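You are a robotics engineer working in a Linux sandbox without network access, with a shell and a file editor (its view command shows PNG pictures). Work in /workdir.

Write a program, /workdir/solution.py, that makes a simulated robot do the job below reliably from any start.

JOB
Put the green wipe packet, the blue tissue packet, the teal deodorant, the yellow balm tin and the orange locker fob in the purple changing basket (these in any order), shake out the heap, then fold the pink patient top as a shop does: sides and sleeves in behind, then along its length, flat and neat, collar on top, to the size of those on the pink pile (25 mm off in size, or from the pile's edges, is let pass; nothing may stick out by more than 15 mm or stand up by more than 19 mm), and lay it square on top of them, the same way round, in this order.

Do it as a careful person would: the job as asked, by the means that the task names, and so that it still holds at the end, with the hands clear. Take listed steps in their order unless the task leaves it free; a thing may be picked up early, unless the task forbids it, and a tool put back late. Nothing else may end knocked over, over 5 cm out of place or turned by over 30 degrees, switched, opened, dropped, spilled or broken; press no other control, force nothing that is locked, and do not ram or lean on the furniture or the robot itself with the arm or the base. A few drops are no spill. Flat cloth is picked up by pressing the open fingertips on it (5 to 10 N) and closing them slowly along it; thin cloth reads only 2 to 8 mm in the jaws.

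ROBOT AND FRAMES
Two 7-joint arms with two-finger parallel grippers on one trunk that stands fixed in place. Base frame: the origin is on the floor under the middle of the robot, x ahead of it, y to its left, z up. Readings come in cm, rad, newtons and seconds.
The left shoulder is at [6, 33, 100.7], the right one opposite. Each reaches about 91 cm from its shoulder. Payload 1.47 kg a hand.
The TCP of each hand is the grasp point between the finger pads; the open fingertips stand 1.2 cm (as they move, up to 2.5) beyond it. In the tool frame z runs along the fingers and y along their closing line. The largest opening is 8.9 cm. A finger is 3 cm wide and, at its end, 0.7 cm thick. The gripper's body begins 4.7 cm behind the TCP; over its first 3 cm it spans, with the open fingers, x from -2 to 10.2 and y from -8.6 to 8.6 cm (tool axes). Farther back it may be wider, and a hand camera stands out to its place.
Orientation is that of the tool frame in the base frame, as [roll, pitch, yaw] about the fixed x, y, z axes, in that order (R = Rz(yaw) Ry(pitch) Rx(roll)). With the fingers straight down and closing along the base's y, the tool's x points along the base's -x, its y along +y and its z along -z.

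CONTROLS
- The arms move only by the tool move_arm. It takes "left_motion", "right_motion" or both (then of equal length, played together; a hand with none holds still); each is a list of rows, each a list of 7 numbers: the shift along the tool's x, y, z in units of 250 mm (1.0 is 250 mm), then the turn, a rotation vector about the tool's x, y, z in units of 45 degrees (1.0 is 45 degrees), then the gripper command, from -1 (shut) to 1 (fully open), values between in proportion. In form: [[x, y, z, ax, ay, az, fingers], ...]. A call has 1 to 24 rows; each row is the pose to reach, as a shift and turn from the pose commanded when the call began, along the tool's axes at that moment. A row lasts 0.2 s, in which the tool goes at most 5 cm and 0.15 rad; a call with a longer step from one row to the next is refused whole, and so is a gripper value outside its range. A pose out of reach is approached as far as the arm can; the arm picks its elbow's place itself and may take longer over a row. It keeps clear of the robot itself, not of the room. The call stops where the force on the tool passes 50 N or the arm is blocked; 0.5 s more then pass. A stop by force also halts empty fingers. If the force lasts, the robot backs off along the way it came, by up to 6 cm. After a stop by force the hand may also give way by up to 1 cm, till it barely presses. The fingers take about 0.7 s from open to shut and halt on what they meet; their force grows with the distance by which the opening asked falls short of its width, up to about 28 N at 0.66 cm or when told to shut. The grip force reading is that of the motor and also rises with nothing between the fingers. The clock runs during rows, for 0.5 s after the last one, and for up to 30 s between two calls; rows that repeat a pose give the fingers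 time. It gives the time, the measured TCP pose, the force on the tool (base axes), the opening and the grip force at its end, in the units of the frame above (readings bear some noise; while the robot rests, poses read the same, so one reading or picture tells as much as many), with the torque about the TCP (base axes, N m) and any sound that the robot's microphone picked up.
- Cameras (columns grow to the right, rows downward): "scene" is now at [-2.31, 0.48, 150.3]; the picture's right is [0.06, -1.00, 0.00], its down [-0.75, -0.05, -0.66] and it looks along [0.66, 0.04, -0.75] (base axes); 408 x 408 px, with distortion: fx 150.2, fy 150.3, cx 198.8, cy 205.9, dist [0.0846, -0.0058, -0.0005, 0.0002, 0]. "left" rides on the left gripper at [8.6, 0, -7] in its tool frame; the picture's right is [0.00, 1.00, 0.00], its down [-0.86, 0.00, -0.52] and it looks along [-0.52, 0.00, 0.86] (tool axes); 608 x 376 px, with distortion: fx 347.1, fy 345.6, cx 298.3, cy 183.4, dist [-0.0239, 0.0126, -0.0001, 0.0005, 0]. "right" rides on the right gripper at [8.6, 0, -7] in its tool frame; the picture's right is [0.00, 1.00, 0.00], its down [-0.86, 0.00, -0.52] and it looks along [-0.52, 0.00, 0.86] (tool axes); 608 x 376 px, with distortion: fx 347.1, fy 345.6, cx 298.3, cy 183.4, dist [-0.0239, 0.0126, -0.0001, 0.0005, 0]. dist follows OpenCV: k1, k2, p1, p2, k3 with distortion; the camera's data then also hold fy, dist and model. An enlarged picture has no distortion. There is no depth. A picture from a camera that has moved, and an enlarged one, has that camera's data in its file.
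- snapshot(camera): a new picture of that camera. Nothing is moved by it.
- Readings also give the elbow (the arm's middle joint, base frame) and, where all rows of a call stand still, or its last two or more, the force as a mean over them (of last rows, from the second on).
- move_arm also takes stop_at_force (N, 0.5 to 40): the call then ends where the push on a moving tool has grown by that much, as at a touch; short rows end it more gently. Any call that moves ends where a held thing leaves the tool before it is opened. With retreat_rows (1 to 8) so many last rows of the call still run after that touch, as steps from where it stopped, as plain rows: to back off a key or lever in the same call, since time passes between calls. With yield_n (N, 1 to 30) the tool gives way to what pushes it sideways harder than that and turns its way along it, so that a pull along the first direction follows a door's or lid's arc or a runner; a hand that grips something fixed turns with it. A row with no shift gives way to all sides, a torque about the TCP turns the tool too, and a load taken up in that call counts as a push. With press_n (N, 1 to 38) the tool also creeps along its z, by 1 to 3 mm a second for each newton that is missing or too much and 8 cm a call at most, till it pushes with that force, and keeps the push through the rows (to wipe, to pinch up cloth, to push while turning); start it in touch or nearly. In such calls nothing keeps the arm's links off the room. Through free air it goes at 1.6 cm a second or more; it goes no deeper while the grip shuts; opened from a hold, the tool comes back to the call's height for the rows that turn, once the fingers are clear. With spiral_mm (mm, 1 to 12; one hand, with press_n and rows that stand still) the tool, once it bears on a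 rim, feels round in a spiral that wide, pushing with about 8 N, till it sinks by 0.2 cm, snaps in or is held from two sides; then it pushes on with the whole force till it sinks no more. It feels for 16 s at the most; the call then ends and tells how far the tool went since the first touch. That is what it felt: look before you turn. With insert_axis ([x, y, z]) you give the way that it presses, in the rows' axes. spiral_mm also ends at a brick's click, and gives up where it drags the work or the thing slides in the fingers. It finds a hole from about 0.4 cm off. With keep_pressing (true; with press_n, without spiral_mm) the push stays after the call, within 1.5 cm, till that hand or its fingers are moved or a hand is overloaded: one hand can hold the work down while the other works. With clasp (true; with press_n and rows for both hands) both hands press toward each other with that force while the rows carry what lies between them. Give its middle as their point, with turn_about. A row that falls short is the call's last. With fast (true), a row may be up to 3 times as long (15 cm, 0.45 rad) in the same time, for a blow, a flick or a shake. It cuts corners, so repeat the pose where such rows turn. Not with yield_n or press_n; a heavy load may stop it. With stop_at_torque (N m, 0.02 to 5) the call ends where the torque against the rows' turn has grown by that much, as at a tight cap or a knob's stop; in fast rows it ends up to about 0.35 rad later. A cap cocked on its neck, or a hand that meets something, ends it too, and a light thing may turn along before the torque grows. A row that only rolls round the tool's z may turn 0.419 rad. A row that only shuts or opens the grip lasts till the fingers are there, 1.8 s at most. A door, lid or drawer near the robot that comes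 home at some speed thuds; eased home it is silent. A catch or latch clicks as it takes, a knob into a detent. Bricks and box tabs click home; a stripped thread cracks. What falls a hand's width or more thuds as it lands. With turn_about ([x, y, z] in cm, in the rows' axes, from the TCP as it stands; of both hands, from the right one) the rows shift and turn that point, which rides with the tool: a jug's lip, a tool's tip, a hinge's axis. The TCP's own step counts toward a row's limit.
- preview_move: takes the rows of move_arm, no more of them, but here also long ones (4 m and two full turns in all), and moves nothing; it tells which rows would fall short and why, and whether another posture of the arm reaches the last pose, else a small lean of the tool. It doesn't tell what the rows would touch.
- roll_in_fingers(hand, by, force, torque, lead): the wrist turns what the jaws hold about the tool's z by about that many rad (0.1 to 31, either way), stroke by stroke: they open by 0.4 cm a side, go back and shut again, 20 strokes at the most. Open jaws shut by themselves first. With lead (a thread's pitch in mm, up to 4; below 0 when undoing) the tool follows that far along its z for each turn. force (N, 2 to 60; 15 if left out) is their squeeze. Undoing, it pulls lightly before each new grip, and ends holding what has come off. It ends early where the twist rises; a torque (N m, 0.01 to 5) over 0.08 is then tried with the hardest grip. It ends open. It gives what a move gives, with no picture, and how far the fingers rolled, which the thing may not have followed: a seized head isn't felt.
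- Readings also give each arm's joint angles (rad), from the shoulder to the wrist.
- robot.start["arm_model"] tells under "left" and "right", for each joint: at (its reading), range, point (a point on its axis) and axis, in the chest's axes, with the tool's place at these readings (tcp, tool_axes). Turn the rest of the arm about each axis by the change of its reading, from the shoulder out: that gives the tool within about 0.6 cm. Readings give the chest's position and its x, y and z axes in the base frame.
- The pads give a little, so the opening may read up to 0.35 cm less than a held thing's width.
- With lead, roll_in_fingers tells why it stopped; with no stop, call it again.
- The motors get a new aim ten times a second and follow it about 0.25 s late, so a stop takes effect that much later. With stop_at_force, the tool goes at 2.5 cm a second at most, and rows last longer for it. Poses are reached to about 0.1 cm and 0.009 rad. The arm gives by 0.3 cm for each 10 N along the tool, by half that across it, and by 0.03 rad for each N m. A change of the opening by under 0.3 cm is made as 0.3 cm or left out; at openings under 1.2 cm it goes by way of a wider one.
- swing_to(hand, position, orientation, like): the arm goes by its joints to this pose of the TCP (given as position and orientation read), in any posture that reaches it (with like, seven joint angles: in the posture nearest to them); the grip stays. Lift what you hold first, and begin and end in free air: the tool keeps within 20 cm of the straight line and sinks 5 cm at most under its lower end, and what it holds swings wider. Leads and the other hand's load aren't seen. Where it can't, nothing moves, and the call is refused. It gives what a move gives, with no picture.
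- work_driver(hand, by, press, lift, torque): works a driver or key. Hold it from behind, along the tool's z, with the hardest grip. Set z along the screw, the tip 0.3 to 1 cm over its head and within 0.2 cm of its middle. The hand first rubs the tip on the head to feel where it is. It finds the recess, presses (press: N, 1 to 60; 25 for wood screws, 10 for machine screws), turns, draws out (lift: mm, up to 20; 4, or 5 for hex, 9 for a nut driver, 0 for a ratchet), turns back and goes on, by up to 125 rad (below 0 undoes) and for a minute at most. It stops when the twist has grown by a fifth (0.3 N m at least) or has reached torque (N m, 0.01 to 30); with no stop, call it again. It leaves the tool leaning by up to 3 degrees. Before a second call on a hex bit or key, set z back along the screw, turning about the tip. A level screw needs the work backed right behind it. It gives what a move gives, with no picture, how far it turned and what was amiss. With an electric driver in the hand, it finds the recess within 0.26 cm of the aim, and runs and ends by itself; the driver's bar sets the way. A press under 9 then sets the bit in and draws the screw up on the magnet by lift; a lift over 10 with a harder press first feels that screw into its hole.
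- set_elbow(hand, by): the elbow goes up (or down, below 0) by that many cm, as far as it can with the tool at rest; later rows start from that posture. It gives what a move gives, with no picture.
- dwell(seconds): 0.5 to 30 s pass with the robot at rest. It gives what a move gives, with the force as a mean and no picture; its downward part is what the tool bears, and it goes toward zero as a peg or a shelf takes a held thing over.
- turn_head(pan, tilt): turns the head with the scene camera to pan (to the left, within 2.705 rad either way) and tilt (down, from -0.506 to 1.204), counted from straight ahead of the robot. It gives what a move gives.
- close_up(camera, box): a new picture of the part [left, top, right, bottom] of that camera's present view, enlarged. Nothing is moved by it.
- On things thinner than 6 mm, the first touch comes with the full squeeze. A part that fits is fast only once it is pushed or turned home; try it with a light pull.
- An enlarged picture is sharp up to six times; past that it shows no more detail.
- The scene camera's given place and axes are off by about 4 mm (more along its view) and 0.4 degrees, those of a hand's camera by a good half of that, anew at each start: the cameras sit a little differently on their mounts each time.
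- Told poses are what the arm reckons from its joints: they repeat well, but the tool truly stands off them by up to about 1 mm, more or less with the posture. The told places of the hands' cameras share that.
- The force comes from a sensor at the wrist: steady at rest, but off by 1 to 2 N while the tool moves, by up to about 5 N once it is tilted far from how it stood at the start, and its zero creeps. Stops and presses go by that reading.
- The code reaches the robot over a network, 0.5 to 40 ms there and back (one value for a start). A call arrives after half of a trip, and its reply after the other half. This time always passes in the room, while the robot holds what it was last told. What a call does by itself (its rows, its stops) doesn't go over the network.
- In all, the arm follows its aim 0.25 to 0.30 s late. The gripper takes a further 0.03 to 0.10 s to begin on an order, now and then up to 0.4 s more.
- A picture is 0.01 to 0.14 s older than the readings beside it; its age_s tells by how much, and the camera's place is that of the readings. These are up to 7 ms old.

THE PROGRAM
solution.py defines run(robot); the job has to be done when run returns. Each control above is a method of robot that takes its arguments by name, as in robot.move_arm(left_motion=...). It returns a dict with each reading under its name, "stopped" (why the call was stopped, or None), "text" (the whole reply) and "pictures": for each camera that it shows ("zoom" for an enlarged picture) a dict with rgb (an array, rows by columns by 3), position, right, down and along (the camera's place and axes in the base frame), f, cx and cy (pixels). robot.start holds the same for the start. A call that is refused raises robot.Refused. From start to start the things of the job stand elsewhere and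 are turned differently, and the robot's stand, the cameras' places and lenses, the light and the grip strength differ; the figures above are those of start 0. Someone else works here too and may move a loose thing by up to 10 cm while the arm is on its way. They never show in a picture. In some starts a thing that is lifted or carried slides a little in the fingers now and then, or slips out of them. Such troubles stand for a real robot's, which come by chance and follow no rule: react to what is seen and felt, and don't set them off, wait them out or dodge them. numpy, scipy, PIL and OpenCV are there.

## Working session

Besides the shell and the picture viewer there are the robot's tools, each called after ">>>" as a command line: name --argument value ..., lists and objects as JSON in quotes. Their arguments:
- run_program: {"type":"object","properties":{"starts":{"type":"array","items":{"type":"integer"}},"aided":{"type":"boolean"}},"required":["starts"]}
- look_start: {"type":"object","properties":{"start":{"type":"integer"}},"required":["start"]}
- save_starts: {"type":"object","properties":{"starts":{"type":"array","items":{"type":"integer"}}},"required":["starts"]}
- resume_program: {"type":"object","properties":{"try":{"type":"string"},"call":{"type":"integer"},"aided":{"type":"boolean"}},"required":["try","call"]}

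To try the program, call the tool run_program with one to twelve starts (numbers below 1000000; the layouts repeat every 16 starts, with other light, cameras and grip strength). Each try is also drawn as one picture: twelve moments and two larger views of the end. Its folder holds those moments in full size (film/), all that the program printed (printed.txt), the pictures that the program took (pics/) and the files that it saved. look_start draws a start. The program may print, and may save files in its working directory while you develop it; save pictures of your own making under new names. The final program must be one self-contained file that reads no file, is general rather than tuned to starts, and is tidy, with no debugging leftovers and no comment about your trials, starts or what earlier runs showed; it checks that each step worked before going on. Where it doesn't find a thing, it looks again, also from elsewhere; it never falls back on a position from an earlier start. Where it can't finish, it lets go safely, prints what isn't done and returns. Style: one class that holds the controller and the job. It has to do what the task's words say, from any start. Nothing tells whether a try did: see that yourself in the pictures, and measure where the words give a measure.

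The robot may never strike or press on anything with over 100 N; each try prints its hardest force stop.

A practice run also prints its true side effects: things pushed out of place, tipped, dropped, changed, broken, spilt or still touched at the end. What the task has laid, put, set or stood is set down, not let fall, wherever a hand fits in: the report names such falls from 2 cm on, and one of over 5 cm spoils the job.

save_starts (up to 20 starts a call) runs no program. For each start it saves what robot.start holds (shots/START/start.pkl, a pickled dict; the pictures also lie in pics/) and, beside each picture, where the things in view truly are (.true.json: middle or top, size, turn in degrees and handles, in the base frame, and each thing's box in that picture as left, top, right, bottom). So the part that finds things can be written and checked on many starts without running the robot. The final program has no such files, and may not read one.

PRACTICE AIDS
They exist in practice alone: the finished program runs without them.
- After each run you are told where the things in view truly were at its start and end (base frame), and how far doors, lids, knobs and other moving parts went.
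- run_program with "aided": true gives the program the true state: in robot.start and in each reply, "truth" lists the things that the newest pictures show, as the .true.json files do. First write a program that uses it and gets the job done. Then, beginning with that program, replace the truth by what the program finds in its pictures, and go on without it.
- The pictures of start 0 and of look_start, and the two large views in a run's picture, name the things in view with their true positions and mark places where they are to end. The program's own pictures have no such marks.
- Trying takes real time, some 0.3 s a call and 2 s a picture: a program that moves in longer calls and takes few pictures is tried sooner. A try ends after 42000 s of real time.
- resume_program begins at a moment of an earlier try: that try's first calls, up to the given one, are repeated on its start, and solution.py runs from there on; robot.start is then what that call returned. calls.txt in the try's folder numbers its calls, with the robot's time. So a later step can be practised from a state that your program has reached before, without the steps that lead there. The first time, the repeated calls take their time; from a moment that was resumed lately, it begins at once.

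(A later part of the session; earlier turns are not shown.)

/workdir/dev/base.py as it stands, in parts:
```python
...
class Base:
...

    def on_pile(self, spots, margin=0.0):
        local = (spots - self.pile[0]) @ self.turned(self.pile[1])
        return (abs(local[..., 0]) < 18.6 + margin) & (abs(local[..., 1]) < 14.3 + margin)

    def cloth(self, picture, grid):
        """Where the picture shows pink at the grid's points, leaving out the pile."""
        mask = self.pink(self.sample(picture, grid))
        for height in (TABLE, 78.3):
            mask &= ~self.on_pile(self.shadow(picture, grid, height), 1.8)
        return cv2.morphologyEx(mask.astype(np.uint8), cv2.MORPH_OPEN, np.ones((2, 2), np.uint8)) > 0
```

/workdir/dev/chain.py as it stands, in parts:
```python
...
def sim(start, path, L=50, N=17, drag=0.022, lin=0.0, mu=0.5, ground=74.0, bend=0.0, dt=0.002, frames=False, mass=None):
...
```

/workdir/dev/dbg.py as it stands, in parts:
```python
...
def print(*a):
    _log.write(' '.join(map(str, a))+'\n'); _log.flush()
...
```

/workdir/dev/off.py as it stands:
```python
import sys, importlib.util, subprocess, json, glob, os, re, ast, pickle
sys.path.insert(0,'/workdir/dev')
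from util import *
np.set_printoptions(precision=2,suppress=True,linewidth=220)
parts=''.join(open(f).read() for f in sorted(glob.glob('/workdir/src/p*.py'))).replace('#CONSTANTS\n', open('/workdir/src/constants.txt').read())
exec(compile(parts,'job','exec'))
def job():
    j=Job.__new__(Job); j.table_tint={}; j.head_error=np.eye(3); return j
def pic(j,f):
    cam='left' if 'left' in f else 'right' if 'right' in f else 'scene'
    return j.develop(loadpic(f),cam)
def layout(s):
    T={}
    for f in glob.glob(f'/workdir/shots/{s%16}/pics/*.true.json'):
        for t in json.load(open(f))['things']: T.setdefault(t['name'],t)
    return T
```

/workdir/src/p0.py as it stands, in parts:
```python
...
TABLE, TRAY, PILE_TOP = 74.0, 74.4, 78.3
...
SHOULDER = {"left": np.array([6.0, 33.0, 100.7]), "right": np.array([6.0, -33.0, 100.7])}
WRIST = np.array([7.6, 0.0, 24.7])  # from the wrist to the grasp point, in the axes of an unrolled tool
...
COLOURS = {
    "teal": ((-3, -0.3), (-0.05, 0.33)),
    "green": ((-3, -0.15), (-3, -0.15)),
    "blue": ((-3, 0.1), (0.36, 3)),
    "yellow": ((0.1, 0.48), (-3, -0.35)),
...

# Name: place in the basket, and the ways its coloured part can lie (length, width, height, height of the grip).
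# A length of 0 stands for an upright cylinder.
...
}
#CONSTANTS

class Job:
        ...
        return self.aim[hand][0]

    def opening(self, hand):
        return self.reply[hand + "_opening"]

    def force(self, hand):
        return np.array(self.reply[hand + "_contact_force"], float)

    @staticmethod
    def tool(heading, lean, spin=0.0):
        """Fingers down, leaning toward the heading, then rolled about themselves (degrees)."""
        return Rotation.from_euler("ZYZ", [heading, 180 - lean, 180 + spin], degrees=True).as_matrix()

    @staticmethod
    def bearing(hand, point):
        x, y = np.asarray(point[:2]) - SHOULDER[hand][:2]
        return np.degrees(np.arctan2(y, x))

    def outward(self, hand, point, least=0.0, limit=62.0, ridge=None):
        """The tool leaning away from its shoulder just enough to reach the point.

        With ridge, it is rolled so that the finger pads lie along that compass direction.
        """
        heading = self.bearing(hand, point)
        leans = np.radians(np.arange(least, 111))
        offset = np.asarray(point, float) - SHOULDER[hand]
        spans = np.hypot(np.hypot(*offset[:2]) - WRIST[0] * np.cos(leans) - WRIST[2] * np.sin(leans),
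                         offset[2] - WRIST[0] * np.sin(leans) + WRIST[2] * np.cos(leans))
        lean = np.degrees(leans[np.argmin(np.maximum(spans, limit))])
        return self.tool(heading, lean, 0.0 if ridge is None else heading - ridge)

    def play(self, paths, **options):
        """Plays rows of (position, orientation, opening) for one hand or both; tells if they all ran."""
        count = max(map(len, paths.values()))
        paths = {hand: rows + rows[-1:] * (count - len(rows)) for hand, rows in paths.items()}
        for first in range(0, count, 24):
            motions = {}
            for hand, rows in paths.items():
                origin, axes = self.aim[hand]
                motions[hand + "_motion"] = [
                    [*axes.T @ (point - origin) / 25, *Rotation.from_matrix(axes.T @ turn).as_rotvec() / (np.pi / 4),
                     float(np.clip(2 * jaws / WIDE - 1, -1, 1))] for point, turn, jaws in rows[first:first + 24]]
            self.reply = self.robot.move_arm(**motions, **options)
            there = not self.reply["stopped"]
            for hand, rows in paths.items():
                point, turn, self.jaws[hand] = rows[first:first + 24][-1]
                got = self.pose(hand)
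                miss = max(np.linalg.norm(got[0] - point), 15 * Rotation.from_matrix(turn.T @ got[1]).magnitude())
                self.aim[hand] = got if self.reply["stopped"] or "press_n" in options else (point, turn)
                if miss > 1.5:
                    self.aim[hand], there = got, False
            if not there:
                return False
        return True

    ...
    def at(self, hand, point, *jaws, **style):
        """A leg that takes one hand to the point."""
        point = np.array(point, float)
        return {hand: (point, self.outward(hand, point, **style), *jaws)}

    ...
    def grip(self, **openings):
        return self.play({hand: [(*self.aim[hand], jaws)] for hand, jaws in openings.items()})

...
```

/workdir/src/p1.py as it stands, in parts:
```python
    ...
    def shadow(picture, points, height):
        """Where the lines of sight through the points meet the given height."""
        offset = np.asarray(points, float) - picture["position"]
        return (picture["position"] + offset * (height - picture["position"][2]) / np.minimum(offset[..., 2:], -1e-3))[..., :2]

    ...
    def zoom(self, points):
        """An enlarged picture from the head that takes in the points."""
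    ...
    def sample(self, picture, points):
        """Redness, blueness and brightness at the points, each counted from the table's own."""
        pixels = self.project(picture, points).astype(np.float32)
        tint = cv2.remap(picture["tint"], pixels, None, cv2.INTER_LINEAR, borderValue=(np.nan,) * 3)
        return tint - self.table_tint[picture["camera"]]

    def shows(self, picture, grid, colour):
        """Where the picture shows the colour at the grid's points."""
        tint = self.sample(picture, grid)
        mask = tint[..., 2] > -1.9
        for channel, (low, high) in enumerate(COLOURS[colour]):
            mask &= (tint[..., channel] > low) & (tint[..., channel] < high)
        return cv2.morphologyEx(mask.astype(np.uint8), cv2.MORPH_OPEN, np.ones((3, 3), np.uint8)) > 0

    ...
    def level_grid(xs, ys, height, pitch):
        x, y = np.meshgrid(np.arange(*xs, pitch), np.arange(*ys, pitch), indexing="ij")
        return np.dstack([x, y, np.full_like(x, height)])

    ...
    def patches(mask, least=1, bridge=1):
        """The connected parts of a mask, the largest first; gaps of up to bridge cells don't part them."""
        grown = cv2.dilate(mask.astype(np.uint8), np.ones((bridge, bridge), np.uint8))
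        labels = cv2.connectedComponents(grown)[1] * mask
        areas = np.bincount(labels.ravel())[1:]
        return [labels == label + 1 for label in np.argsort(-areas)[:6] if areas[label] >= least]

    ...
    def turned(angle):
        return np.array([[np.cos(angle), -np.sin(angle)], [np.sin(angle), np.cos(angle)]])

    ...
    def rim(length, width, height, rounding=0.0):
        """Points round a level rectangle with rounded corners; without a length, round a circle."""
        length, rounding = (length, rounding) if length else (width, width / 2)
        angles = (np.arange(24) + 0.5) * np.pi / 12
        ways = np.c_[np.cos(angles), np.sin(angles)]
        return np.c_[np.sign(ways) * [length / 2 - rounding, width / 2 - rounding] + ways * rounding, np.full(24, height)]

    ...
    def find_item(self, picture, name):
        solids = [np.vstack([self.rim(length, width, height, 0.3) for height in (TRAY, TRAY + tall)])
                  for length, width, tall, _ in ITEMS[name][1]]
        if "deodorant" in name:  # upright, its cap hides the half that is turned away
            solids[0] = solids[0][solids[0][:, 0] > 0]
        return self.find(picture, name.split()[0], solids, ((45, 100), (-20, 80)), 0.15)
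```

View /tmp/a.png

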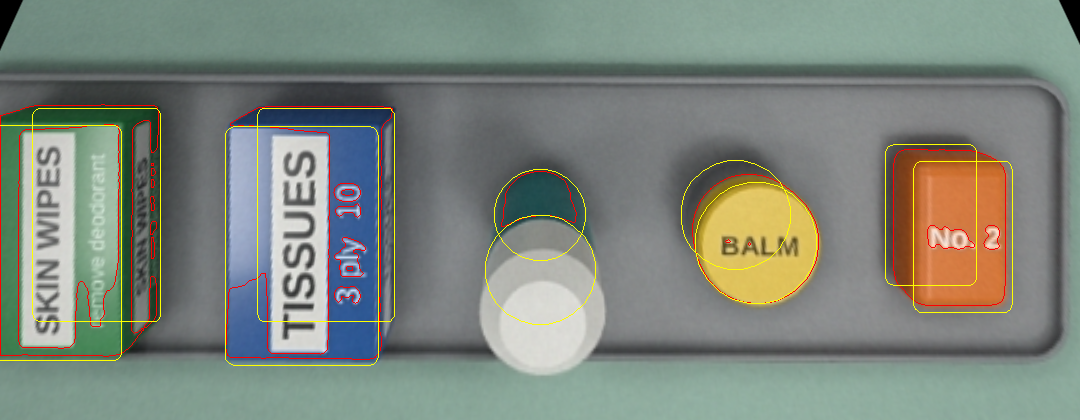

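```bash
cd /workdir/src
python3 - <<'E'
s=open('p0.py').read()
a=s.index("# Name: place"); b=s.index("#CONSTANTS")
s=s[:a]+'''# Name: its place in the basket, and the ways it can lie. Each gives the length (0 for an upright cylinder), width,
# foot and top of the coloured part, and the height at which to grip.
ITEMS = {
    "teal deodorant": ((-4.0, 5.8), [(0, 3.0, 0, 2.7, 5.1), (3.8, 3.0, 0.8, 2.2, 2.85)]),
    "green wipe packet": ((2.9, -4.4), [(7.0, 4.2, 0, 2.0, 2.75), (7.0, 2.0, 0, 4.2, 3.5)]),
    "blue tissue packet": ((2.9, 4.4), [(6.9, 4.45, 0, 2.2, 2.75), (6.9, 2.2, 0, 4.5, 3.5)]),
    "yellow balm tin": ((-4.0, -5.4), [(0, 3.6, 1.3, 2.2, 2.85)]),
    "orange locker fob": ((-4.0, -0.2), [(4.4, 2.95, 0.3, 1.4, 2.85), (4.4, 1.6, 0.3, 2.8, 3.0)]),
}
'''+s[b:]
s=s.replace('"teal": ((-3, -0.3)','"teal": ((-3, -0.17)').replace('(0.36, 3)','(0.27, 3)')
open('p0.py','w').write(s)
s=open('p1.py').read()
s=s.replace("""self.rim(length, width, height, 0.3) for height in (TRAY, TRAY + tall)])
                  for length, width, tall, _ in""","""self.rim(length, width, TRAY + height, 0.2) for height in (foot, top)])
                  for length, width, foot, top, _ in""")
open('p1.py','w').write(s)
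E
cat > /tmp/t.py <<'E'
exec(open('/workdir/dev/off.py').read())
for s in range(100,112):
    j=job(); T=layout(s); fs=sorted(glob.glob(f'/workdir/runs/012_start{s}/pics/0[0-6]*left.png'))[1:]
    for f in (fs[0],fs[5]) if s<104 else (fs[0],):
      p=pic(j,f); out=[]
      for name in ITEMS:
        r=j.find_item(p,name)
        out.append(f"{name[:4]} {r[0]-T[name]['centre'][:2]} {(np.degrees(r[1])-T[name]['yaw']+45)%90-45:.0f} m{r[2]:.2f} w{r[3]}" if r else 'none')
      print(s,' | '.join(out))
E
cd /workdir; python3 /tmp/t.py
```

```text
100 teal [ 0.84 -0.12] -1 m0.33 w0 | gree [0.32 0.6 ] -2 m0.11 w0 | blue [ 0.59 -0.06] 6 m0.41 w0 | yell [ 0.3  -0.32] 11 m0.03 w0 | oran [ 0.22 -0.54] 1 m0.05 w0
100 teal [ 5.93 37.85] -31 m0.33 w0 | gree [ 8.24 14.48] 24 m2.23 w0 | blue [10.04 28.51] 14 m1.08 w0 | yell [ 6.2  32.53] 9 m0.03 w0 | oran [ 7.31 44.27] 6 m0.08 w0
101 teal [ 0.55 -0.08] -1 m0.48 w0 | gree [-0.05 -0.34] -1 m0.21 w0 | blue [ 0.19 -0.51] -1 m0.56 w0 | yell [-0.07 -0.06] 44 m0.11 w0 | oran [-0.06  0.01] -1 m0.17 w0
101 teal [12.64 37.32] 14 m0.50 w0 | gree [15.42 15.41] -16 m2.11 w0 | blue [16.24 26.1 ] -11 m2.08 w0 | yell [ 9.32 33.94] 14 m0.11 w0 | oran [10.22 45.4 ] -11 m0.23 w0
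102 teal [ 0.34 -0.43] 4 m0.41 w0 | gree [-0.12 -0.54] -1 m0.23 w0 | blue [-0.04 -0.63] 4 m0.52 w0 | yell [-0.13 -0.23] -36 m0.10 w0 | oran [-0.1  -0.04] 0 m0.19 w0
102 teal [ 0.26 39.17] -36 m0.45 w0 | gree [ 2.71 17.75] 29 m2.12 w0 | blue [ 3.44 29.76] -6 m2.04 w0 | yell [-0.26 35.21] 24 m0.12 w0 | oran [ 0.99 46.94] 9 m0.21 w0
103 teal [ 0.72 -0.26] 2 m0.38 w0 | gree [0.26 0.2 ] -2 m0.12 w0 | blue [ 0.4  -0.21] 5 m0.42 w0 | yell [ 0.16 -0.39] 7 m0.03 w0 | oran [ 0.14 -0.51] 0 m0.09 w0
103 teal [ 7.43 39.81] -38 m0.39 w0 | gree [11.36 16.65] 32 m2.18 w0 | blue [11.32 30.47] -3 m1.10 w0 | yell [ 6.83 34.84] 37 m0.05 w0 | oran [ 8.02 46.59] 4 m0.12 w0
104 teal [0.65 0.19] 2 m0.44 w0 | gree [0.13 0.18] -1 m0.17 w0 | blue [ 0.29 -0.17] 2 m0.55 w0 | yell [0.1 0.3] 42 m0.08 w0 | oran [0.01 0.35] -0 m0.16 w0
105 teal [ 0.88 -0.02] 4 m0.48 w0 | gree [0.25 0.1 ] 0 m0.15 w0 | blue [ 0.33 -0.21] 3 m0.49 w0 | yell [0.22 0.03] -11 m0.07 w0 | oran [0.23 0.05] -0 m0.15 w0
106 teal [ 0.53 -0.01] 5 m0.39 w0 | gree [0.12 0.02] -1 m0.13 w0 | blue [ 0.26 -0.33] -0 m0.53 w0 | yell [ 0.03 -0.03] -30 m0.08 w0 | oran [ 0.01 -0.  ] 0 m0.14 w0
107 teal [ 0.17 -0.01] 5 m0.40 w0 | gree [-0.41  0.12] -0 m0.11 w0 | blue [-0.17 -0.16] 2 m0.49 w0 | yell [-0.29 -0.05] 0 m0.05 w0 | oran [-0.2 -0.1] 0 m0.11 w0
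108 teal [0.77 0.18] 0 m0.43 w0 | gree [0.26 0.19] -0 m0.52 w0 | blue [ 0.3 -0.1] 0 m0.53 w0 | yell [0.18 0.24] -30 m0.08 w0 | oran [0.15 0.31] 0 m0.16 w0
109 teal [0.7  0.18] 1 m0.42 w0 | gree [0.16 0.39] -2 m0.16 w0 | blue [0.28 0.07] 4 m0.46 w0 | yell [0.14 0.3 ] 6 m0.07 w0 | oran [0.02 0.25] 1 m0.14 w0
110 teal [ 0.47 -0.25] 3 m0.44 w0 | gree [-0.15 -0.31] -1 m0.20 w0 | blue [ 0.02 -0.56] 3 m0.50 w0 | yell [-0.1  -0.18] -42 m0.08 w0 | oran [-0.04 -0.14] 0 m0.15 w0
111 teal [0.78 0.14] 1 m0.41 w0 | gree [0.24 0.26] 0 m0.13 w0 | blue [ 0.38 -0.05] 1 m0.49 w0 | yell [0.24 0.11] -44 m0.06 w0 | oran [0.26 0.06] 1 m0.13 w0
```

```bash
cd /workdir; sed -i 's/(0, 3.0, 0, 2.7, 5.1)/(0, 3.0, 0, 1.9, 5.1)/' src/p0.py; cat > dev/optswing.py <<'E'
import sys; sys.path.insert(0,'dev')
from chain import *
np.set_printoptions(precision=1,suppress=True,linewidth=200)
n=int(sys.argv[1]); umax=float(sys.argv[2]); step=float(sys.argv[3]); goal=float(sys.argv[4])
start=np.array([2,40.]); end=np.array([8,9.])
def fix(P):
    P=P.copy(); prev=np.tile(start,(len(P),1))
    for i in range(n):
        P[:,i,1]=np.clip(P[:,i,1],8,44); P[:,i,0]=np.clip(P[:,i,0],-14,umax)
        d=P[:,i]-prev; m=np.linalg.norm(d,axis=1,keepdims=True); P[:,i]=prev+d*np.minimum(1,step/(m+1e-9)); prev=P[:,i]
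    return P
key=np.array([[2,40],[-6,40],[-12,40],[-8,40],[4,39],[15,35],[17,25],[14,15],[8,9]],float)
mu=np.stack([np.interp(np.linspace(0,len(key)-1,n+1)[1:],np.arange(len(key)),key[:,k]) for k in (0,1)],1)
sd=np.ones_like(mu)*4; rng=np.random.default_rng(0)
for it in range(18):
    B=90; P=fix(mu+sd*rng.standard_normal((B,n,2))); P[0]=fix(mu[None])[0]
    X,F=sim(np.tile(start,(2*B,1)),np.concatenate([P,P]),L=35.5,N=12,drag=[0.006]*B+[0.016]*B,bend=12,dt=0.0025,ground=0.0,mu=0.6,frames=True)
    tip=X[:,-1,0].reshape(2,B)
    d=np.diff(F,axis=2); ang=np.arctan2(d[...,0],-d[...,1]); curl=np.abs(ang[...,-1]-ang[...,-4]).max(0).reshape(2,B).mean(0)
    sc=-np.abs(tip-goal).mean(0)-0.7*np.linalg.norm(P[:,-1]-end,axis=1)-0.05*np.abs(np.diff(np.concatenate([np.tile(start,(B,2,1)),P],1),2,axis=1)).sum((1,2))-2*curl
    o=np.argsort(-sc)[:12]; mu=P[o].mean(0); sd=0.6*sd+0.4*(P[o].std(0)+0.2)
    if it%6==0 or it==17: print(it,sc[o[0]].round(1),tip[:,o[0]],tip[:,0],curl[0].round(2))
print(start,fix(mu[None])[0].round().astype(int).tolist())
print(F[::2,0,[0,6,12]].reshape(-1,6)[:14])
E
(timeout 550 python3 dev/optswing.py 8 16 13 41 > /tmp/s1.txt &) ; timeout 550 python3 dev/optswing.py 6 16 14 41 > /tmp/s2.txt; sleep 15; cat /tmp/s1.txt /tmp/s2.txt
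```

```text
0 -16.8 [33.1 31.5] [25.7 17.9] 3.16
6 -12.9 [37.7 36.3] [37.7 36.3] 0.53
12 -11.8 [39.7 37.3] [38.8 37.3] 0.6
17 -11.7 [39.5 38. ] [39.6 37.8] 0.48
[ 2. 40.] [[1, 40], [-11, 40], [-13, 39], [-2, 39], [10, 37], [16, 38], [15, 25], [14, 12]]
[[  2.   40.    2.   22.2   2.    4.5]
 [  1.4  40.    1.9  22.2   2.    4.4]
 [ -4.8  39.8  -0.6  22.5   1.7   4.9]
 [-11.6  39.3 -10.9  21.5  -3.5   5.8]
 [ -8.1  39.2 -14.6  22.5 -24.2   7.7]
 [  2.8  38.3  -7.4  23.8 -20.9  12.4]
 [ 12.   37.7  11.4  19.9   8.5   2.3]
 [ 15.1  31.8  26.6  18.2  39.7   6.3]
 [ 14.6  19.6  25.2   5.4  41.7   0. ]
 [ 14.2  12.9  21.8   0.   39.6   0. ]
 [ 14.2  12.3  21.8   0.   39.6   0. ]
 [ 14.2  12.3  21.8   0.   39.6   0. ]
 [ 14.2  12.3  21.8   0.   39.6   0. ]
 [ 14.2  12.3  21.8   0.   39.6   0. ]]
0 -27.5 [28.9 27. ] [7.2 3.7] 0.82
6 -19.7 [37.  34.6] [34.6 33.5] 0.53
12 -19.3 [36.  34.1] [36.4 33.9] 0.46
17 -19.1 [36.4 34.2] [36.9 34.5] 0.54
[ 2. 40.] [[-8, 38], [-7, 39], [6, 38], [16, 40], [11, 32], [15, 19]]
[[  2.   40.    2.   22.2   2.    4.5]
 [ -2.9  39.2   0.8  21.7   2.    4. ]
 [ -7.4  38.7  -7.7  20.9  -0.8   5.1]
 [ -1.1  38.7  -8.   22.3 -18.4   8. ]
 [  9.9  39.4   2.2  23.4 -10.6  11.4]
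 [ 13.1  36.4  17.3  19.   20.6   1.5]
 [ 13.6  26.2  23.2  11.4  39.1   4.3]
 [ 15.4  19.5  20.2   2.6  37.4   0. ]
 [ 15.6  18.9  19.6   1.6  36.9   0. ]
 [ 15.6  18.8  19.6   1.8  36.9   0. ]
 [ 15.6  18.8  19.7   1.7  36.9   0. ]
 [ 15.6  18.8  19.6   1.6  36.9   0. ]]
```

```bash
cd /workdir/src
python3 - <<'E'
s=open('p0.py').read()
a=s.index("    def outward("); b=s.index("    def play(")
s=s[:a]+'''    @staticmethod
    def lean(hand, point, least=0.0, limit=62.0):
        """How far the tool must lean away from its shoulder for the wrist to stay within the limit."""
        leans = np.radians(np.arange(least, 111))
        offset = np.asarray(point, float) - SHOULDER[hand]
        spans = np.hypot(np.hypot(*offset[:2]) - WRIST[0] * np.cos(leans) - WRIST[2] * np.sin(leans),
                         offset[2] - WRIST[0] * np.sin(leans) + WRIST[2] * np.cos(leans))
        return np.degrees(leans[np.argmin(np.maximum(spans, limit))])

    def outward(self, hand, point, least=0.0, limit=62.0, ridge=None):
        """The tool leaning just enough to reach the point; with ridge, its pads lie along that compass direction."""
        turn = self.tool(self.bearing(hand, point), self.lean(hand, point, least, limit))
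        if ridge is None:
            return turn
        across = np.cross(turn[:, 2], self.way(ridge))
        across /= np.linalg.norm(across)
        return np.c_[np.cross(across, turn[:, 2]), across, turn[:, 2]]

'''+s[b:]
s=s.replace('''    def tool(heading, lean, spin=0.0):
        """Fingers down, leaning toward the heading, then rolled about themselves (degrees)."""
        return Rotation.from_euler("ZYZ", [heading, 180 - lean, 180 + spin], degrees=True).as_matrix()
''','''    def way(heading):
        return np.array([np.cos(np.radians(heading)), np.sin(np.radians(heading)), 0.0])

    @staticmethod
    def tool(heading, lean):
        """Fingers down, leaning toward the heading and closing across it (degrees)."""
        return Rotation.from_euler("ZYZ", [heading, 180 - lean, 180], degrees=True).as_matrix()
''')
open('p0.py','w').write(s)
s=open('p1.py').read()
s+='''    def on_pile(self, spots, margin=0.0):
        local = (spots - self.pile[0]) @ self.turned(self.pile[1])
        return (abs(local[..., 0]) < PILE[0] / 2 + margin) & (abs(local[..., 1]) < PILE[1] / 2 + margin)

    def cloth(self, picture, grid):
        """Where the picture shows the top at the grid's points, leaving out what lines up with the pile."""
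        mask = self.shows(picture, grid, "pink")
        for height in (TRAY + 0.5, PILE_TOP):
            mask &= ~self.on_pile(self.shadow(picture, grid, height), 2.0)
        found = self.patches(mask, 200)
        if not found:
            raise RuntimeError("the top is not where it should be")
        return found[0]

    def find_collar(self, picture, grid, heading=0.0):
        """The lowest point of the front neckline's seam, the way to the shoulders, and how plainly the seam shows."""
        pitch = grid[1, 0, 0] - grid[0, 0, 0]
        inside = cv2.erode(self.shows(picture, grid, "pink").astype(np.float32), np.ones((3, 3)))
        light = np.nan_to_num(self.sample(picture, grid)[..., 2]) * inside
        near, wide = (cv2.GaussianBlur(light, (0, 0), blur / pitch) / (cv2.GaussianBlur(inside, (0, 0), blur / pitch) + 1e-3)
                      for blur in (0.2, 0.8))
        dark = cv2.GaussianBlur(np.clip(wide - near, -0.03, 0.03) * inside, (0, 0), 0.2 / pitch) / 0.03
        across = np.linspace(-7.4, 7.4, 61)
        half, best = int(11 / pitch), (None, None, -1.0)
        for angle in heading + np.arange(-18, 19, 3):
            for depth in (0.8, 0.9, 1.0, 1.1):
                arc = np.c_[depth * (0.075 * across ** 2 + 0.0004 * across ** 4), across] @ self.turned(np.radians(angle)).T
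                kernel = np.zeros((2 * half + 1,) * 2, np.float32)
                np.add.at(kernel, tuple((np.round(arc / pitch).astype(int) + half).T), 1 / len(arc))
                score = cv2.filter2D(dark, -1, kernel, borderType=cv2.BORDER_CONSTANT)
                if score.max() > best[2]:
                    best = grid[np.unravel_index(score.argmax(), score.shape)][:2], angle, score.max()
        return best

'''
open('p1.py','w').write(s)
E
cat > /tmp/t.py <<'E'
exec(open('/workdir/dev/off.py').read())
import time
for s in (100,102,103,106,107,111):
    j=job(); d=f'/workdir/runs/012_start{s}/pics/'; pic(j,d+'005_scene.png'); z=sorted(glob.glob(d+'*zoom.png'))
    p=pic(j,z[0]); t0=time.process_time()
    print(s,'pile',j.find_collar(p,j.level_grid((68,98),(-45,-3),78.3,0.2)),round(time.process_time()-t0,2))
    p=pic(j,z[-1])
    print('   flat',j.find_collar(p,j.level_grid((88,116),(-6,32),74.6,0.2)) if s<103 else j.find_collar(p,j.level_grid((52,90),(0,45),74.6,0.2),90))
E
cd /workdir; python3 /tmp/t.py
```

```text
100 pile (array([ 80.4, -23.4]), np.float64(6.0), np.float32(0.8936131)) 0.11
   flat (array([103.8,  15. ]), np.float64(-18.0), np.float32(0.42353055))
102 pile (array([ 78.4, -27.4]), np.float64(6.0), np.float32(0.93962115)) 0.11
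   flat (array([99.2, 11.6]), np.float64(9.0), np.float32(0.7270962))
103 pile (array([ 81.8, -29.6]), np.float64(3.0), np.float32(0.91848093)) 0.1
   flat (array([76.4, 34. ]), np.int64(84), np.float32(0.81648326))
106 pile (array([ 83. , -20.8]), np.float64(6.0), np.float32(0.90536433)) 0.1
   flat (array([78.8, 39. ]), np.int64(78), np.float32(0.67710716))
107 pile (array([ 82.2, -21.2]), np.float64(15.0), np.float32(0.92783946)) 0.1
   flat (array([81.8, 42.4]), np.int64(96), np.float32(0.5234102))
111 pile (array([ 81.2, -22.4]), np.float64(6.0), np.float32(0.92862076)) 0.11
   flat (array([83. , 28.4]), np.int64(108), np.float32(0.6355218))
```

```bash
cd /workdir; ls; ls src dev runs | head -100; wc -l src/*.py; cat src/p0.py
```

```text
__pycache__
dev
pics
runs
shots
solution.py
src
start0
dev:
base.py
build.py
chain.py
cloth1.py
col.py
dbg.py
e1.py
e2.py
e3.py
e4.py
e5.py
e6.py
kin.py
last.sh
lay.py
lib0.py
mk.sh
mont.py
off.py
optfling.py
optfling2.py
optswing.py
util.py
x1.py

runs:
002_start1
003_start0
004_start0
005_start0
006_start0
007_start0
009_start0
009_start16
009_start32
009_start48
010_start0
011_start0
011_start16
011_start32
011_start48
012_start100
012_start101
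012_start102
012_start103
012_start104
012_start105
012_start106
012_start107
012_start108
012_start109
012_start110
012_start111

src:
constants.txt
p0.py
p1.py
p2.py
  167 src/p0.py
  157 src/p1.py
   96 src/p2.py
  420 total
"""Tidies five toiletries into a basket, shakes out a top, folds it and lays it on its pile.

Lengths are in cm, in the robot's base frame.
"""
import cv2
import numpy as np
from scipy.optimize import least_squares
from scipy.spatial.transform import Rotation

TABLE, TRAY, PILE_TOP = 74.0, 74.4, 78.3
UP = np.array([0.0, 0.0, 1.0])
SIDE = {"left": 1, "right": -1}
OTHER = {"left": "right", "right": "left"}
SHOULDER = {"left": np.array([6.0, 33.0, 100.7]), "right": np.array([6.0, -33.0, 100.7])}
WRIST = np.array([7.6, 0.0, 24.7])  # from the wrist to the grasp point, in the axes of an unrolled tool
PARK = {"left": (42, 58, 108), "right": (42, -52, 108)}
ELBOW_UP = [0, -0.3, 0, 2.2, 0, 0.8, 0]
WIDE = 8.9

# Colours: ranges of log(red / green) and log(blue / green), counted from those of the table.
COLOURS = {
    "teal": ((-3, -0.17), (-0.05, 0.33)),
    "green": ((-3, -0.15), (-3, -0.15)),
    "blue": ((-3, 0.1), (0.27, 3)),
    "yellow": ((0.1, 0.48), (-3, -0.35)),
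    "orange": ((0.52, 3), (-3, -0.17)),
    "purple": ((0.25, 3), (0.48, 3)),
    "pink": ((0.33, 3), (-0.05, 0.42)),
}

# Name: its place in the basket, and the ways it can lie. Each gives the length (0 for an upright cylinder), width,
# foot and top of the coloured part, and the height at which to grip.
ITEMS = {
    "teal deodorant": ((-4.0, 5.8), [(0, 3.0, 0, 1.9, 5.1), (3.8, 3.0, 0.8, 2.2, 2.85)]),
    "green wipe packet": ((2.9, -4.4), [(7.0, 4.2, 0, 2.0, 2.75), (7.0, 2.0, 0, 4.2, 3.5)]),
    "blue tissue packet": ((2.9, 4.4), [(6.9, 4.45, 0, 2.2, 2.75), (6.9, 2.2, 0, 4.5, 3.5)]),
    "yellow balm tin": ((-4.0, -5.4), [(0, 3.6, 1.3, 2.2, 2.85)]),
    "orange locker fob": ((-4.0, -0.2), [(4.4, 2.95, 0.3, 1.4, 2.85), (4.4, 1.6, 0.3, 2.8, 3.0)]),
}
#CONSTANTS


class Job:
    def __init__(self, robot):
        self.robot = robot
        self.reply = robot.start
        self.aim = {hand: self.pose(hand) for hand in SIDE}
        self.jaws = {hand: WIDE for hand in SIDE}
        self.table_tint = {}
        self.head_error = np.eye(3)
        self.scene = self.pile = self.basket = None

    # ---- Moving

    def pose(self, hand):
        turn = Rotation.from_euler("xyz", self.reply[hand + "_orientation"]).as_matrix()
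        return np.array(self.reply[hand + "_position"], float), turn

    def place(self, hand):
        return self.aim[hand][0]

    def opening(self, hand):
        return self.reply[hand + "_opening"]

    def force(self, hand):
        return np.array(self.reply[hand + "_contact_force"], float)

    @staticmethod
    def way(heading):
        return np.array([np.cos(np.radians(heading)), np.sin(np.radians(heading)), 0.0])

    @staticmethod
    def tool(heading, lean):
        """Fingers down, leaning toward the heading and closing across it (degrees)."""
        return Rotation.from_euler("ZYZ", [heading, 180 - lean, 180], degrees=True).as_matrix()

    @staticmethod
    def bearing(hand, point):
        x, y = np.asarray(point[:2]) - SHOULDER[hand][:2]
        return np.degrees(np.arctan2(y, x))

    @staticmethod
    def lean(hand, point, least=0.0, limit=62.0):
        """How far the tool must lean away from its shoulder for the wrist to stay within the limit."""
        leans = np.radians(np.arange(least, 111))
        offset = np.asarray(point, float) - SHOULDER[hand]
        spans = np.hypot(np.hypot(*offset[:2]) - WRIST[0] * np.cos(leans) - WRIST[2] * np.sin(leans),
                         offset[2] - WRIST[0] * np.sin(leans) + WRIST[2] * np.cos(leans))
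        return np.degrees(leans[np.argmin(np.maximum(spans, limit))])

    def outward(self, hand, point, least=0.0, limit=62.0, ridge=None):
        """The tool leaning just enough to reach the point; with ridge, its pads lie along that compass direction."""
        turn = self.tool(self.bearing(hand, point), self.lean(hand, point, least, limit))
        if ridge is None:
            return turn
        across = np.cross(turn[:, 2], self.way(ridge))
        across /= np.linalg.norm(across)
        return np.c_[np.cross(across, turn[:, 2]), across, turn[:, 2]]

    def play(self, paths, **options):
        """Plays rows of (position, orientation, opening) for one hand or both; tells if they all ran."""
        count = max(map(len, paths.values()))
        paths = {hand: rows + rows[-1:] * (count - len(rows)) for hand, rows in paths.items()}
        for first in range(0, count, 24):
            motions = {}
            for hand, rows in paths.items():
                origin, axes = self.aim[hand]
                motions[hand + "_motion"] = [
                    [*axes.T @ (point - origin) / 25, *Rotation.from_matrix(axes.T @ turn).as_rotvec() / (np.pi / 4),
                     float(np.clip(2 * jaws / WIDE - 1, -1, 1))] for point, turn, jaws in rows[first:first + 24]]
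            self.reply = self.robot.move_arm(**motions, **options)
            there = not self.reply["stopped"]
            for hand, rows in paths.items():
                point, turn, self.jaws[hand] = rows[first:first + 24][-1]
                got = self.pose(hand)
                miss = max(np.linalg.norm(got[0] - point), 15 * Rotation.from_matrix(turn.T @ got[1]).magnitude())
                self.aim[hand] = got if self.reply["stopped"] or "press_n" in options else (point, turn)
                if miss > 1.5:
                    self.aim[hand], there = got, False
            if not there:
                return False
        return True

    def go(self, *legs, step=4.8, rest=0, **options):
        """Moves through legs, each {hand: (position, orientation or None, opening if it changes)}."""
        hands = {hand for leg in legs for hand in leg}
        paths = {hand: [(*self.aim[hand], self.jaws[hand])] for hand in hands}
        for leg in legs:
            moves = {}
            for hand in hands:
                start, axes, jaws = paths[hand][-1]
                point, turn, jaws = (*leg.get(hand, (start, None)), jaws)[:3]
                swing = np.zeros(3) if turn is None else Rotation.from_matrix(axes.T @ turn).as_rotvec()
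                moves[hand] = start, np.array(point, float) - start, axes, swing, jaws
            need = max(max(np.linalg.norm(m[1]) / step, np.linalg.norm(m[3]) * 33 / max(step, 4.8)) for m in moves.values())
            count = max(1, int(np.ceil(need)))
            for hand, (start, shift, axes, swing, jaws) in moves.items():
                paths[hand] += [(start + shift * part, axes @ Rotation.from_rotvec(swing * part).as_matrix(), jaws)
                                for part in np.arange(1, count + 1) / count]
        if step > 4.9:
            options["fast"] = True
        return self.play({hand: rows[1:] + rows[-1:] * rest for hand, rows in paths.items()}, **options)

    def at(self, hand, point, *jaws, **style):
        """A leg that takes one hand to the point."""
        point = np.array(point, float)
        return {hand: (point, self.outward(hand, point, **style), *jaws)}

    def shifted(self, shift, *hands):
        """A leg that shifts the hands without turning them."""
        return {hand: (self.place(hand) + shift, None) for hand in hands}

    def parked(self, hand):
        return self.at(hand, PARK[hand], WIDE, least=20)

    def grip(self, **openings):
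        return self.play({hand: [(*self.aim[hand], jaws)] for hand, jaws in openings.items()})

    def get_ready(self):
        for hand in SIDE:
            point, turn, _ = self.parked(hand)[hand]
            angles = Rotation.from_matrix(turn).as_euler("xyz")
            self.reply = self.robot.swing_to(hand=hand, position=point.tolist(), orientation=angles.tolist(), like=ELBOW_UP)
            self.aim[hand] = self.pose(hand)
        self.reply = self.robot.turn_head(pan=0.15, tilt=0.6)
        self.scene = self.snapshot("scene")
```

```bash
cd /workdir; cat src/p1.py
```

```text
    # ---- Seeing

    @staticmethod
    def project(picture, points):
        offset = np.asarray(points, float) - picture["position"]
        depth = np.maximum(offset @ picture["along"], 1e-3)
        x, y = np.clip(offset @ picture["right"] / depth, -3, 3), np.clip(offset @ picture["down"] / depth, -3, 3)
        k1, k2, p1, p2, k3 = picture["dist"]
        r2 = np.minimum(x * x + y * y, 5)
        scale = 1 + k1 * r2 + k2 * r2 ** 2 + k3 * r2 ** 3
        x, y = x * scale + 2 * p1 * x * y + p2 * (r2 + 2 * x * x), y * scale + p1 * (r2 + 2 * y * y) + 2 * p2 * x * y
        return np.stack([picture["f"] * x + picture["cx"], picture["fy"] * y + picture["cy"]], -1)

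    @staticmethod
    def shadow(picture, points, height):
        """Where the lines of sight through the points meet the given height."""
        offset = np.asarray(points, float) - picture["position"]
        return (picture["position"] + offset * (height - picture["position"][2]) / np.minimum(offset[..., 2:], -1e-3))[..., :2]

    def develop(self, raw, camera):
        picture = {key: np.array(raw[key], float) for key in ("position", "right", "down", "along", "f", "cx", "cy")}
        picture.update(camera=camera, fy=raw.get("fy") or raw["f"], dist=np.zeros(5) if raw.get("dist") is None else raw["dist"])
        if camera == "scene":
            for axis in ("right", "down", "along"):
                picture[axis] = self.head_error @ picture[axis]
        level = np.log(cv2.GaussianBlur(np.asarray(raw["rgb"], np.float32), (0, 0), 0.8) + 4)
        picture["tint"] = np.dstack([level[..., 0] - level[..., 1], level[..., 2] - level[..., 1], level[..., 1]])
        if camera not in self.table_tint:
            self.table_tint[camera] = 0
            tint = self.sample(picture, self.level_grid((50, 125), (-40, 65), TABLE, 1.0)).reshape(-1, 3)
            self.table_tint[camera] = np.median(tint[(tint[:, 0] < -0.1) & (abs(tint[:, 1]) < 0.2) & (tint[:, 2] > 4.4)], 0)
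        return picture

    def snapshot(self, camera):
        return self.develop(self.robot.snapshot(camera=camera)["pictures"][camera], camera)

    def zoom(self, points):
        """An enlarged picture from the head that takes in the points."""
        pixels = self.project(self.scene, np.reshape(points, (-1, 3)))
        size = self.scene["tint"].shape[0]
        half = min(np.ptp(pixels, axis=0).max() / 2 + 2, size / 2)
        middle = np.clip((pixels.min(0) + pixels.max(0)) / 2, half, size - half)
        box = [int(value) for value in (*middle - half, *middle + half)]
        return self.develop(self.robot.close_up(camera="scene", box=box)["pictures"]["zoom"], "scene")

    def sample(self, picture, points):
        """Redness, blueness and brightness at the points, each counted from the table's own."""
        pixels = self.project(picture, points).astype(np.float32)
        tint = cv2.remap(picture["tint"], pixels, None, cv2.INTER_LINEAR, borderValue=(np.nan,) * 3)
        return tint - self.table_tint[picture["camera"]]

    def shows(self, picture, grid, colour):
        """Where the picture shows the colour at the grid's points."""
        tint = self.sample(picture, grid)
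        mask = tint[..., 2] > -1.9
        for channel, (low, high) in enumerate(COLOURS[colour]):
            mask &= (tint[..., channel] > low) & (tint[..., channel] < high)
        return cv2.morphologyEx(mask.astype(np.uint8), cv2.MORPH_OPEN, np.ones((3, 3), np.uint8)) > 0

    @staticmethod
    def level_grid(xs, ys, height, pitch):
        x, y = np.meshgrid(np.arange(*xs, pitch), np.arange(*ys, pitch), indexing="ij")
        return np.dstack([x, y, np.full_like(x, height)])

    @staticmethod
    def patches(mask, least=1, bridge=1):
        """The connected parts of a mask, the largest first; gaps of up to bridge cells don't part them."""
        grown = cv2.dilate(mask.astype(np.uint8), np.ones((bridge, bridge), np.uint8))
        labels = cv2.connectedComponents(grown)[1] * mask
        areas = np.bincount(labels.ravel())[1:]
        return [labels == label + 1 for label in np.argsort(-areas)[:6] if areas[label] >= least]

    @staticmethod
    def turned(angle):
        return np.array([[np.cos(angle), -np.sin(angle)], [np.sin(angle), np.cos(angle)]])

    @staticmethod
    def rim(length, width, height, rounding=0.0):
        """Points round a level rectangle with rounded corners; without a length, round a circle."""
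        length, rounding = (length, rounding) if length else (width, width / 2)
        angles = (np.arange(24) + 0.5) * np.pi / 12
        ways = np.c_[np.cos(angles), np.sin(angles)]
        return np.c_[np.sign(ways) * [length / 2 - rounding, width / 2 - rounding] + ways * rounding, np.full(24, height)]

    def fit_solid(self, picture, spots, solid):
        """The place, turn and misfit of a solid whose outline, cast on the table, goes round the spots."""
        angles = np.arange(72) * np.pi / 36
        ways = np.array([np.cos(angles), np.sin(angles)])
        hull = cv2.convexHull(spots[:, :2].astype(np.float32))[:, 0]
        seen = (hull @ ways).max(0)

        def misfit(pose):
            points = np.c_[solid[:, :2] @ self.turned(pose[2]).T + pose[:2], solid[:, 2]]
            return (self.shadow(picture, points, TABLE) @ ways).max(0) - seen

        fits = [least_squares(misfit, [*hull.mean(0), angle], loss="soft_l1", f_scale=0.15, max_nfev=25) for angle in (-0.7, 0.02, 0.7, 1.5)]
        best = min(fits, key=lambda fit: fit.cost)
        return best.x[:2], (best.x[2] + np.pi / 2) % np.pi - np.pi / 2, np.abs(best.fun).mean()

    def find(self, picture, colour, solids, region, pitch):
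        """The best match in the region for one of the solids: (place, turn, misfit, which solid), or None."""
        grid = self.level_grid(*region, TABLE, pitch)
        least = min(np.prod(np.ptp(solid[:, :2], axis=0)) for solid in solids) / 6 / pitch ** 2
        fits = [(*self.fit_solid(picture, grid[patch], solid), which)
                for patch in self.patches(self.shows(picture, grid, colour), least, bridge=7)[:3]
                for which, solid in enumerate(solids)]
        return min(fits, key=lambda fit: fit[2] * (1 + fit[3]), default=None)

    def find_basket(self, picture):
        solid = np.vstack([self.rim(15, 20, TABLE + 5, 1.0), self.rim(13.4, 18.4, TABLE, 1.0)])
        return self.find(picture, "purple", [solid], ((44, 105), (20, 92)), 0.2)

    def find_pile(self, picture):
        solid = np.vstack([self.rim(*PILE, PILE_TOP - 0.3, 0.8), self.rim(*PILE, TRAY + 0.8, 0.8)])
        return self.find(picture, "pink", [solid], ((44, 112), (-62, 12)), 0.2)

    def find_item(self, picture, name):
        solids = [np.vstack([self.rim(length, width, TRAY + height, 0.2) for height in (foot, top)])
                  for length, width, foot, top, _ in ITEMS[name][1]]
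        if "deodorant" in name:  # upright, its cap hides the half that is turned away
            solids[0] = solids[0][solids[0][:, 0] > 0]
        return self.find(picture, name.split()[0], solids, ((45, 100), (-20, 80)), 0.15)

    def on_pile(self, spots, margin=0.0):
        local = (spots - self.pile[0]) @ self.turned(self.pile[1])
        return (abs(local[..., 0]) < PILE[0] / 2 + margin) & (abs(local[..., 1]) < PILE[1] / 2 + margin)

    def cloth(self, picture, grid):
        """Where the picture shows the top at the grid's points, leaving out what lines up with the pile."""
        mask = self.shows(picture, grid, "pink")
        for height in (TRAY + 0.5, PILE_TOP):
            mask &= ~self.on_pile(self.shadow(picture, grid, height), 2.0)
        found = self.patches(mask, 200)
        if not found:
            raise RuntimeError("the top is not where it should be")
        return found[0]

    def find_collar(self, picture, grid, heading=0.0):
        """The lowest point of the front neckline's seam, the way to the shoulders, and how plainly the seam shows."""
        pitch = grid[1, 0, 0] - grid[0, 0, 0]
        inside = cv2.erode(self.shows(picture, grid, "pink").astype(np.float32), np.ones((3, 3)))
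        light = np.nan_to_num(self.sample(picture, grid)[..., 2]) * inside
        near, wide = (cv2.GaussianBlur(light, (0, 0), blur / pitch) / (cv2.GaussianBlur(inside, (0, 0), blur / pitch) + 1e-3)
                      for blur in (0.2, 0.8))
        dark = cv2.GaussianBlur(np.clip(wide - near, -0.03, 0.03) * inside, (0, 0), 0.2 / pitch) / 0.03
        across = np.linspace(-7.4, 7.4, 61)
        half, best = int(11 / pitch), (None, None, -1.0)
        for angle in heading + np.arange(-18, 19, 3):
            for depth in (0.8, 0.9, 1.0, 1.1):
                arc = np.c_[depth * (0.075 * across ** 2 + 0.0004 * across ** 4), across] @ self.turned(np.radians(angle)).T
                kernel = np.zeros((2 * half + 1,) * 2, np.float32)
                np.add.at(kernel, tuple((np.round(arc / pitch).astype(int) + half).T), 1 / len(arc))
                score = cv2.filter2D(dark, -1, kernel, borderType=cv2.BORDER_CONSTANT)
                if score.max() > best[2]:
                    best = grid[np.unravel_index(score.argmax(), score.shape)][:2], angle, score.max()
        return best
```

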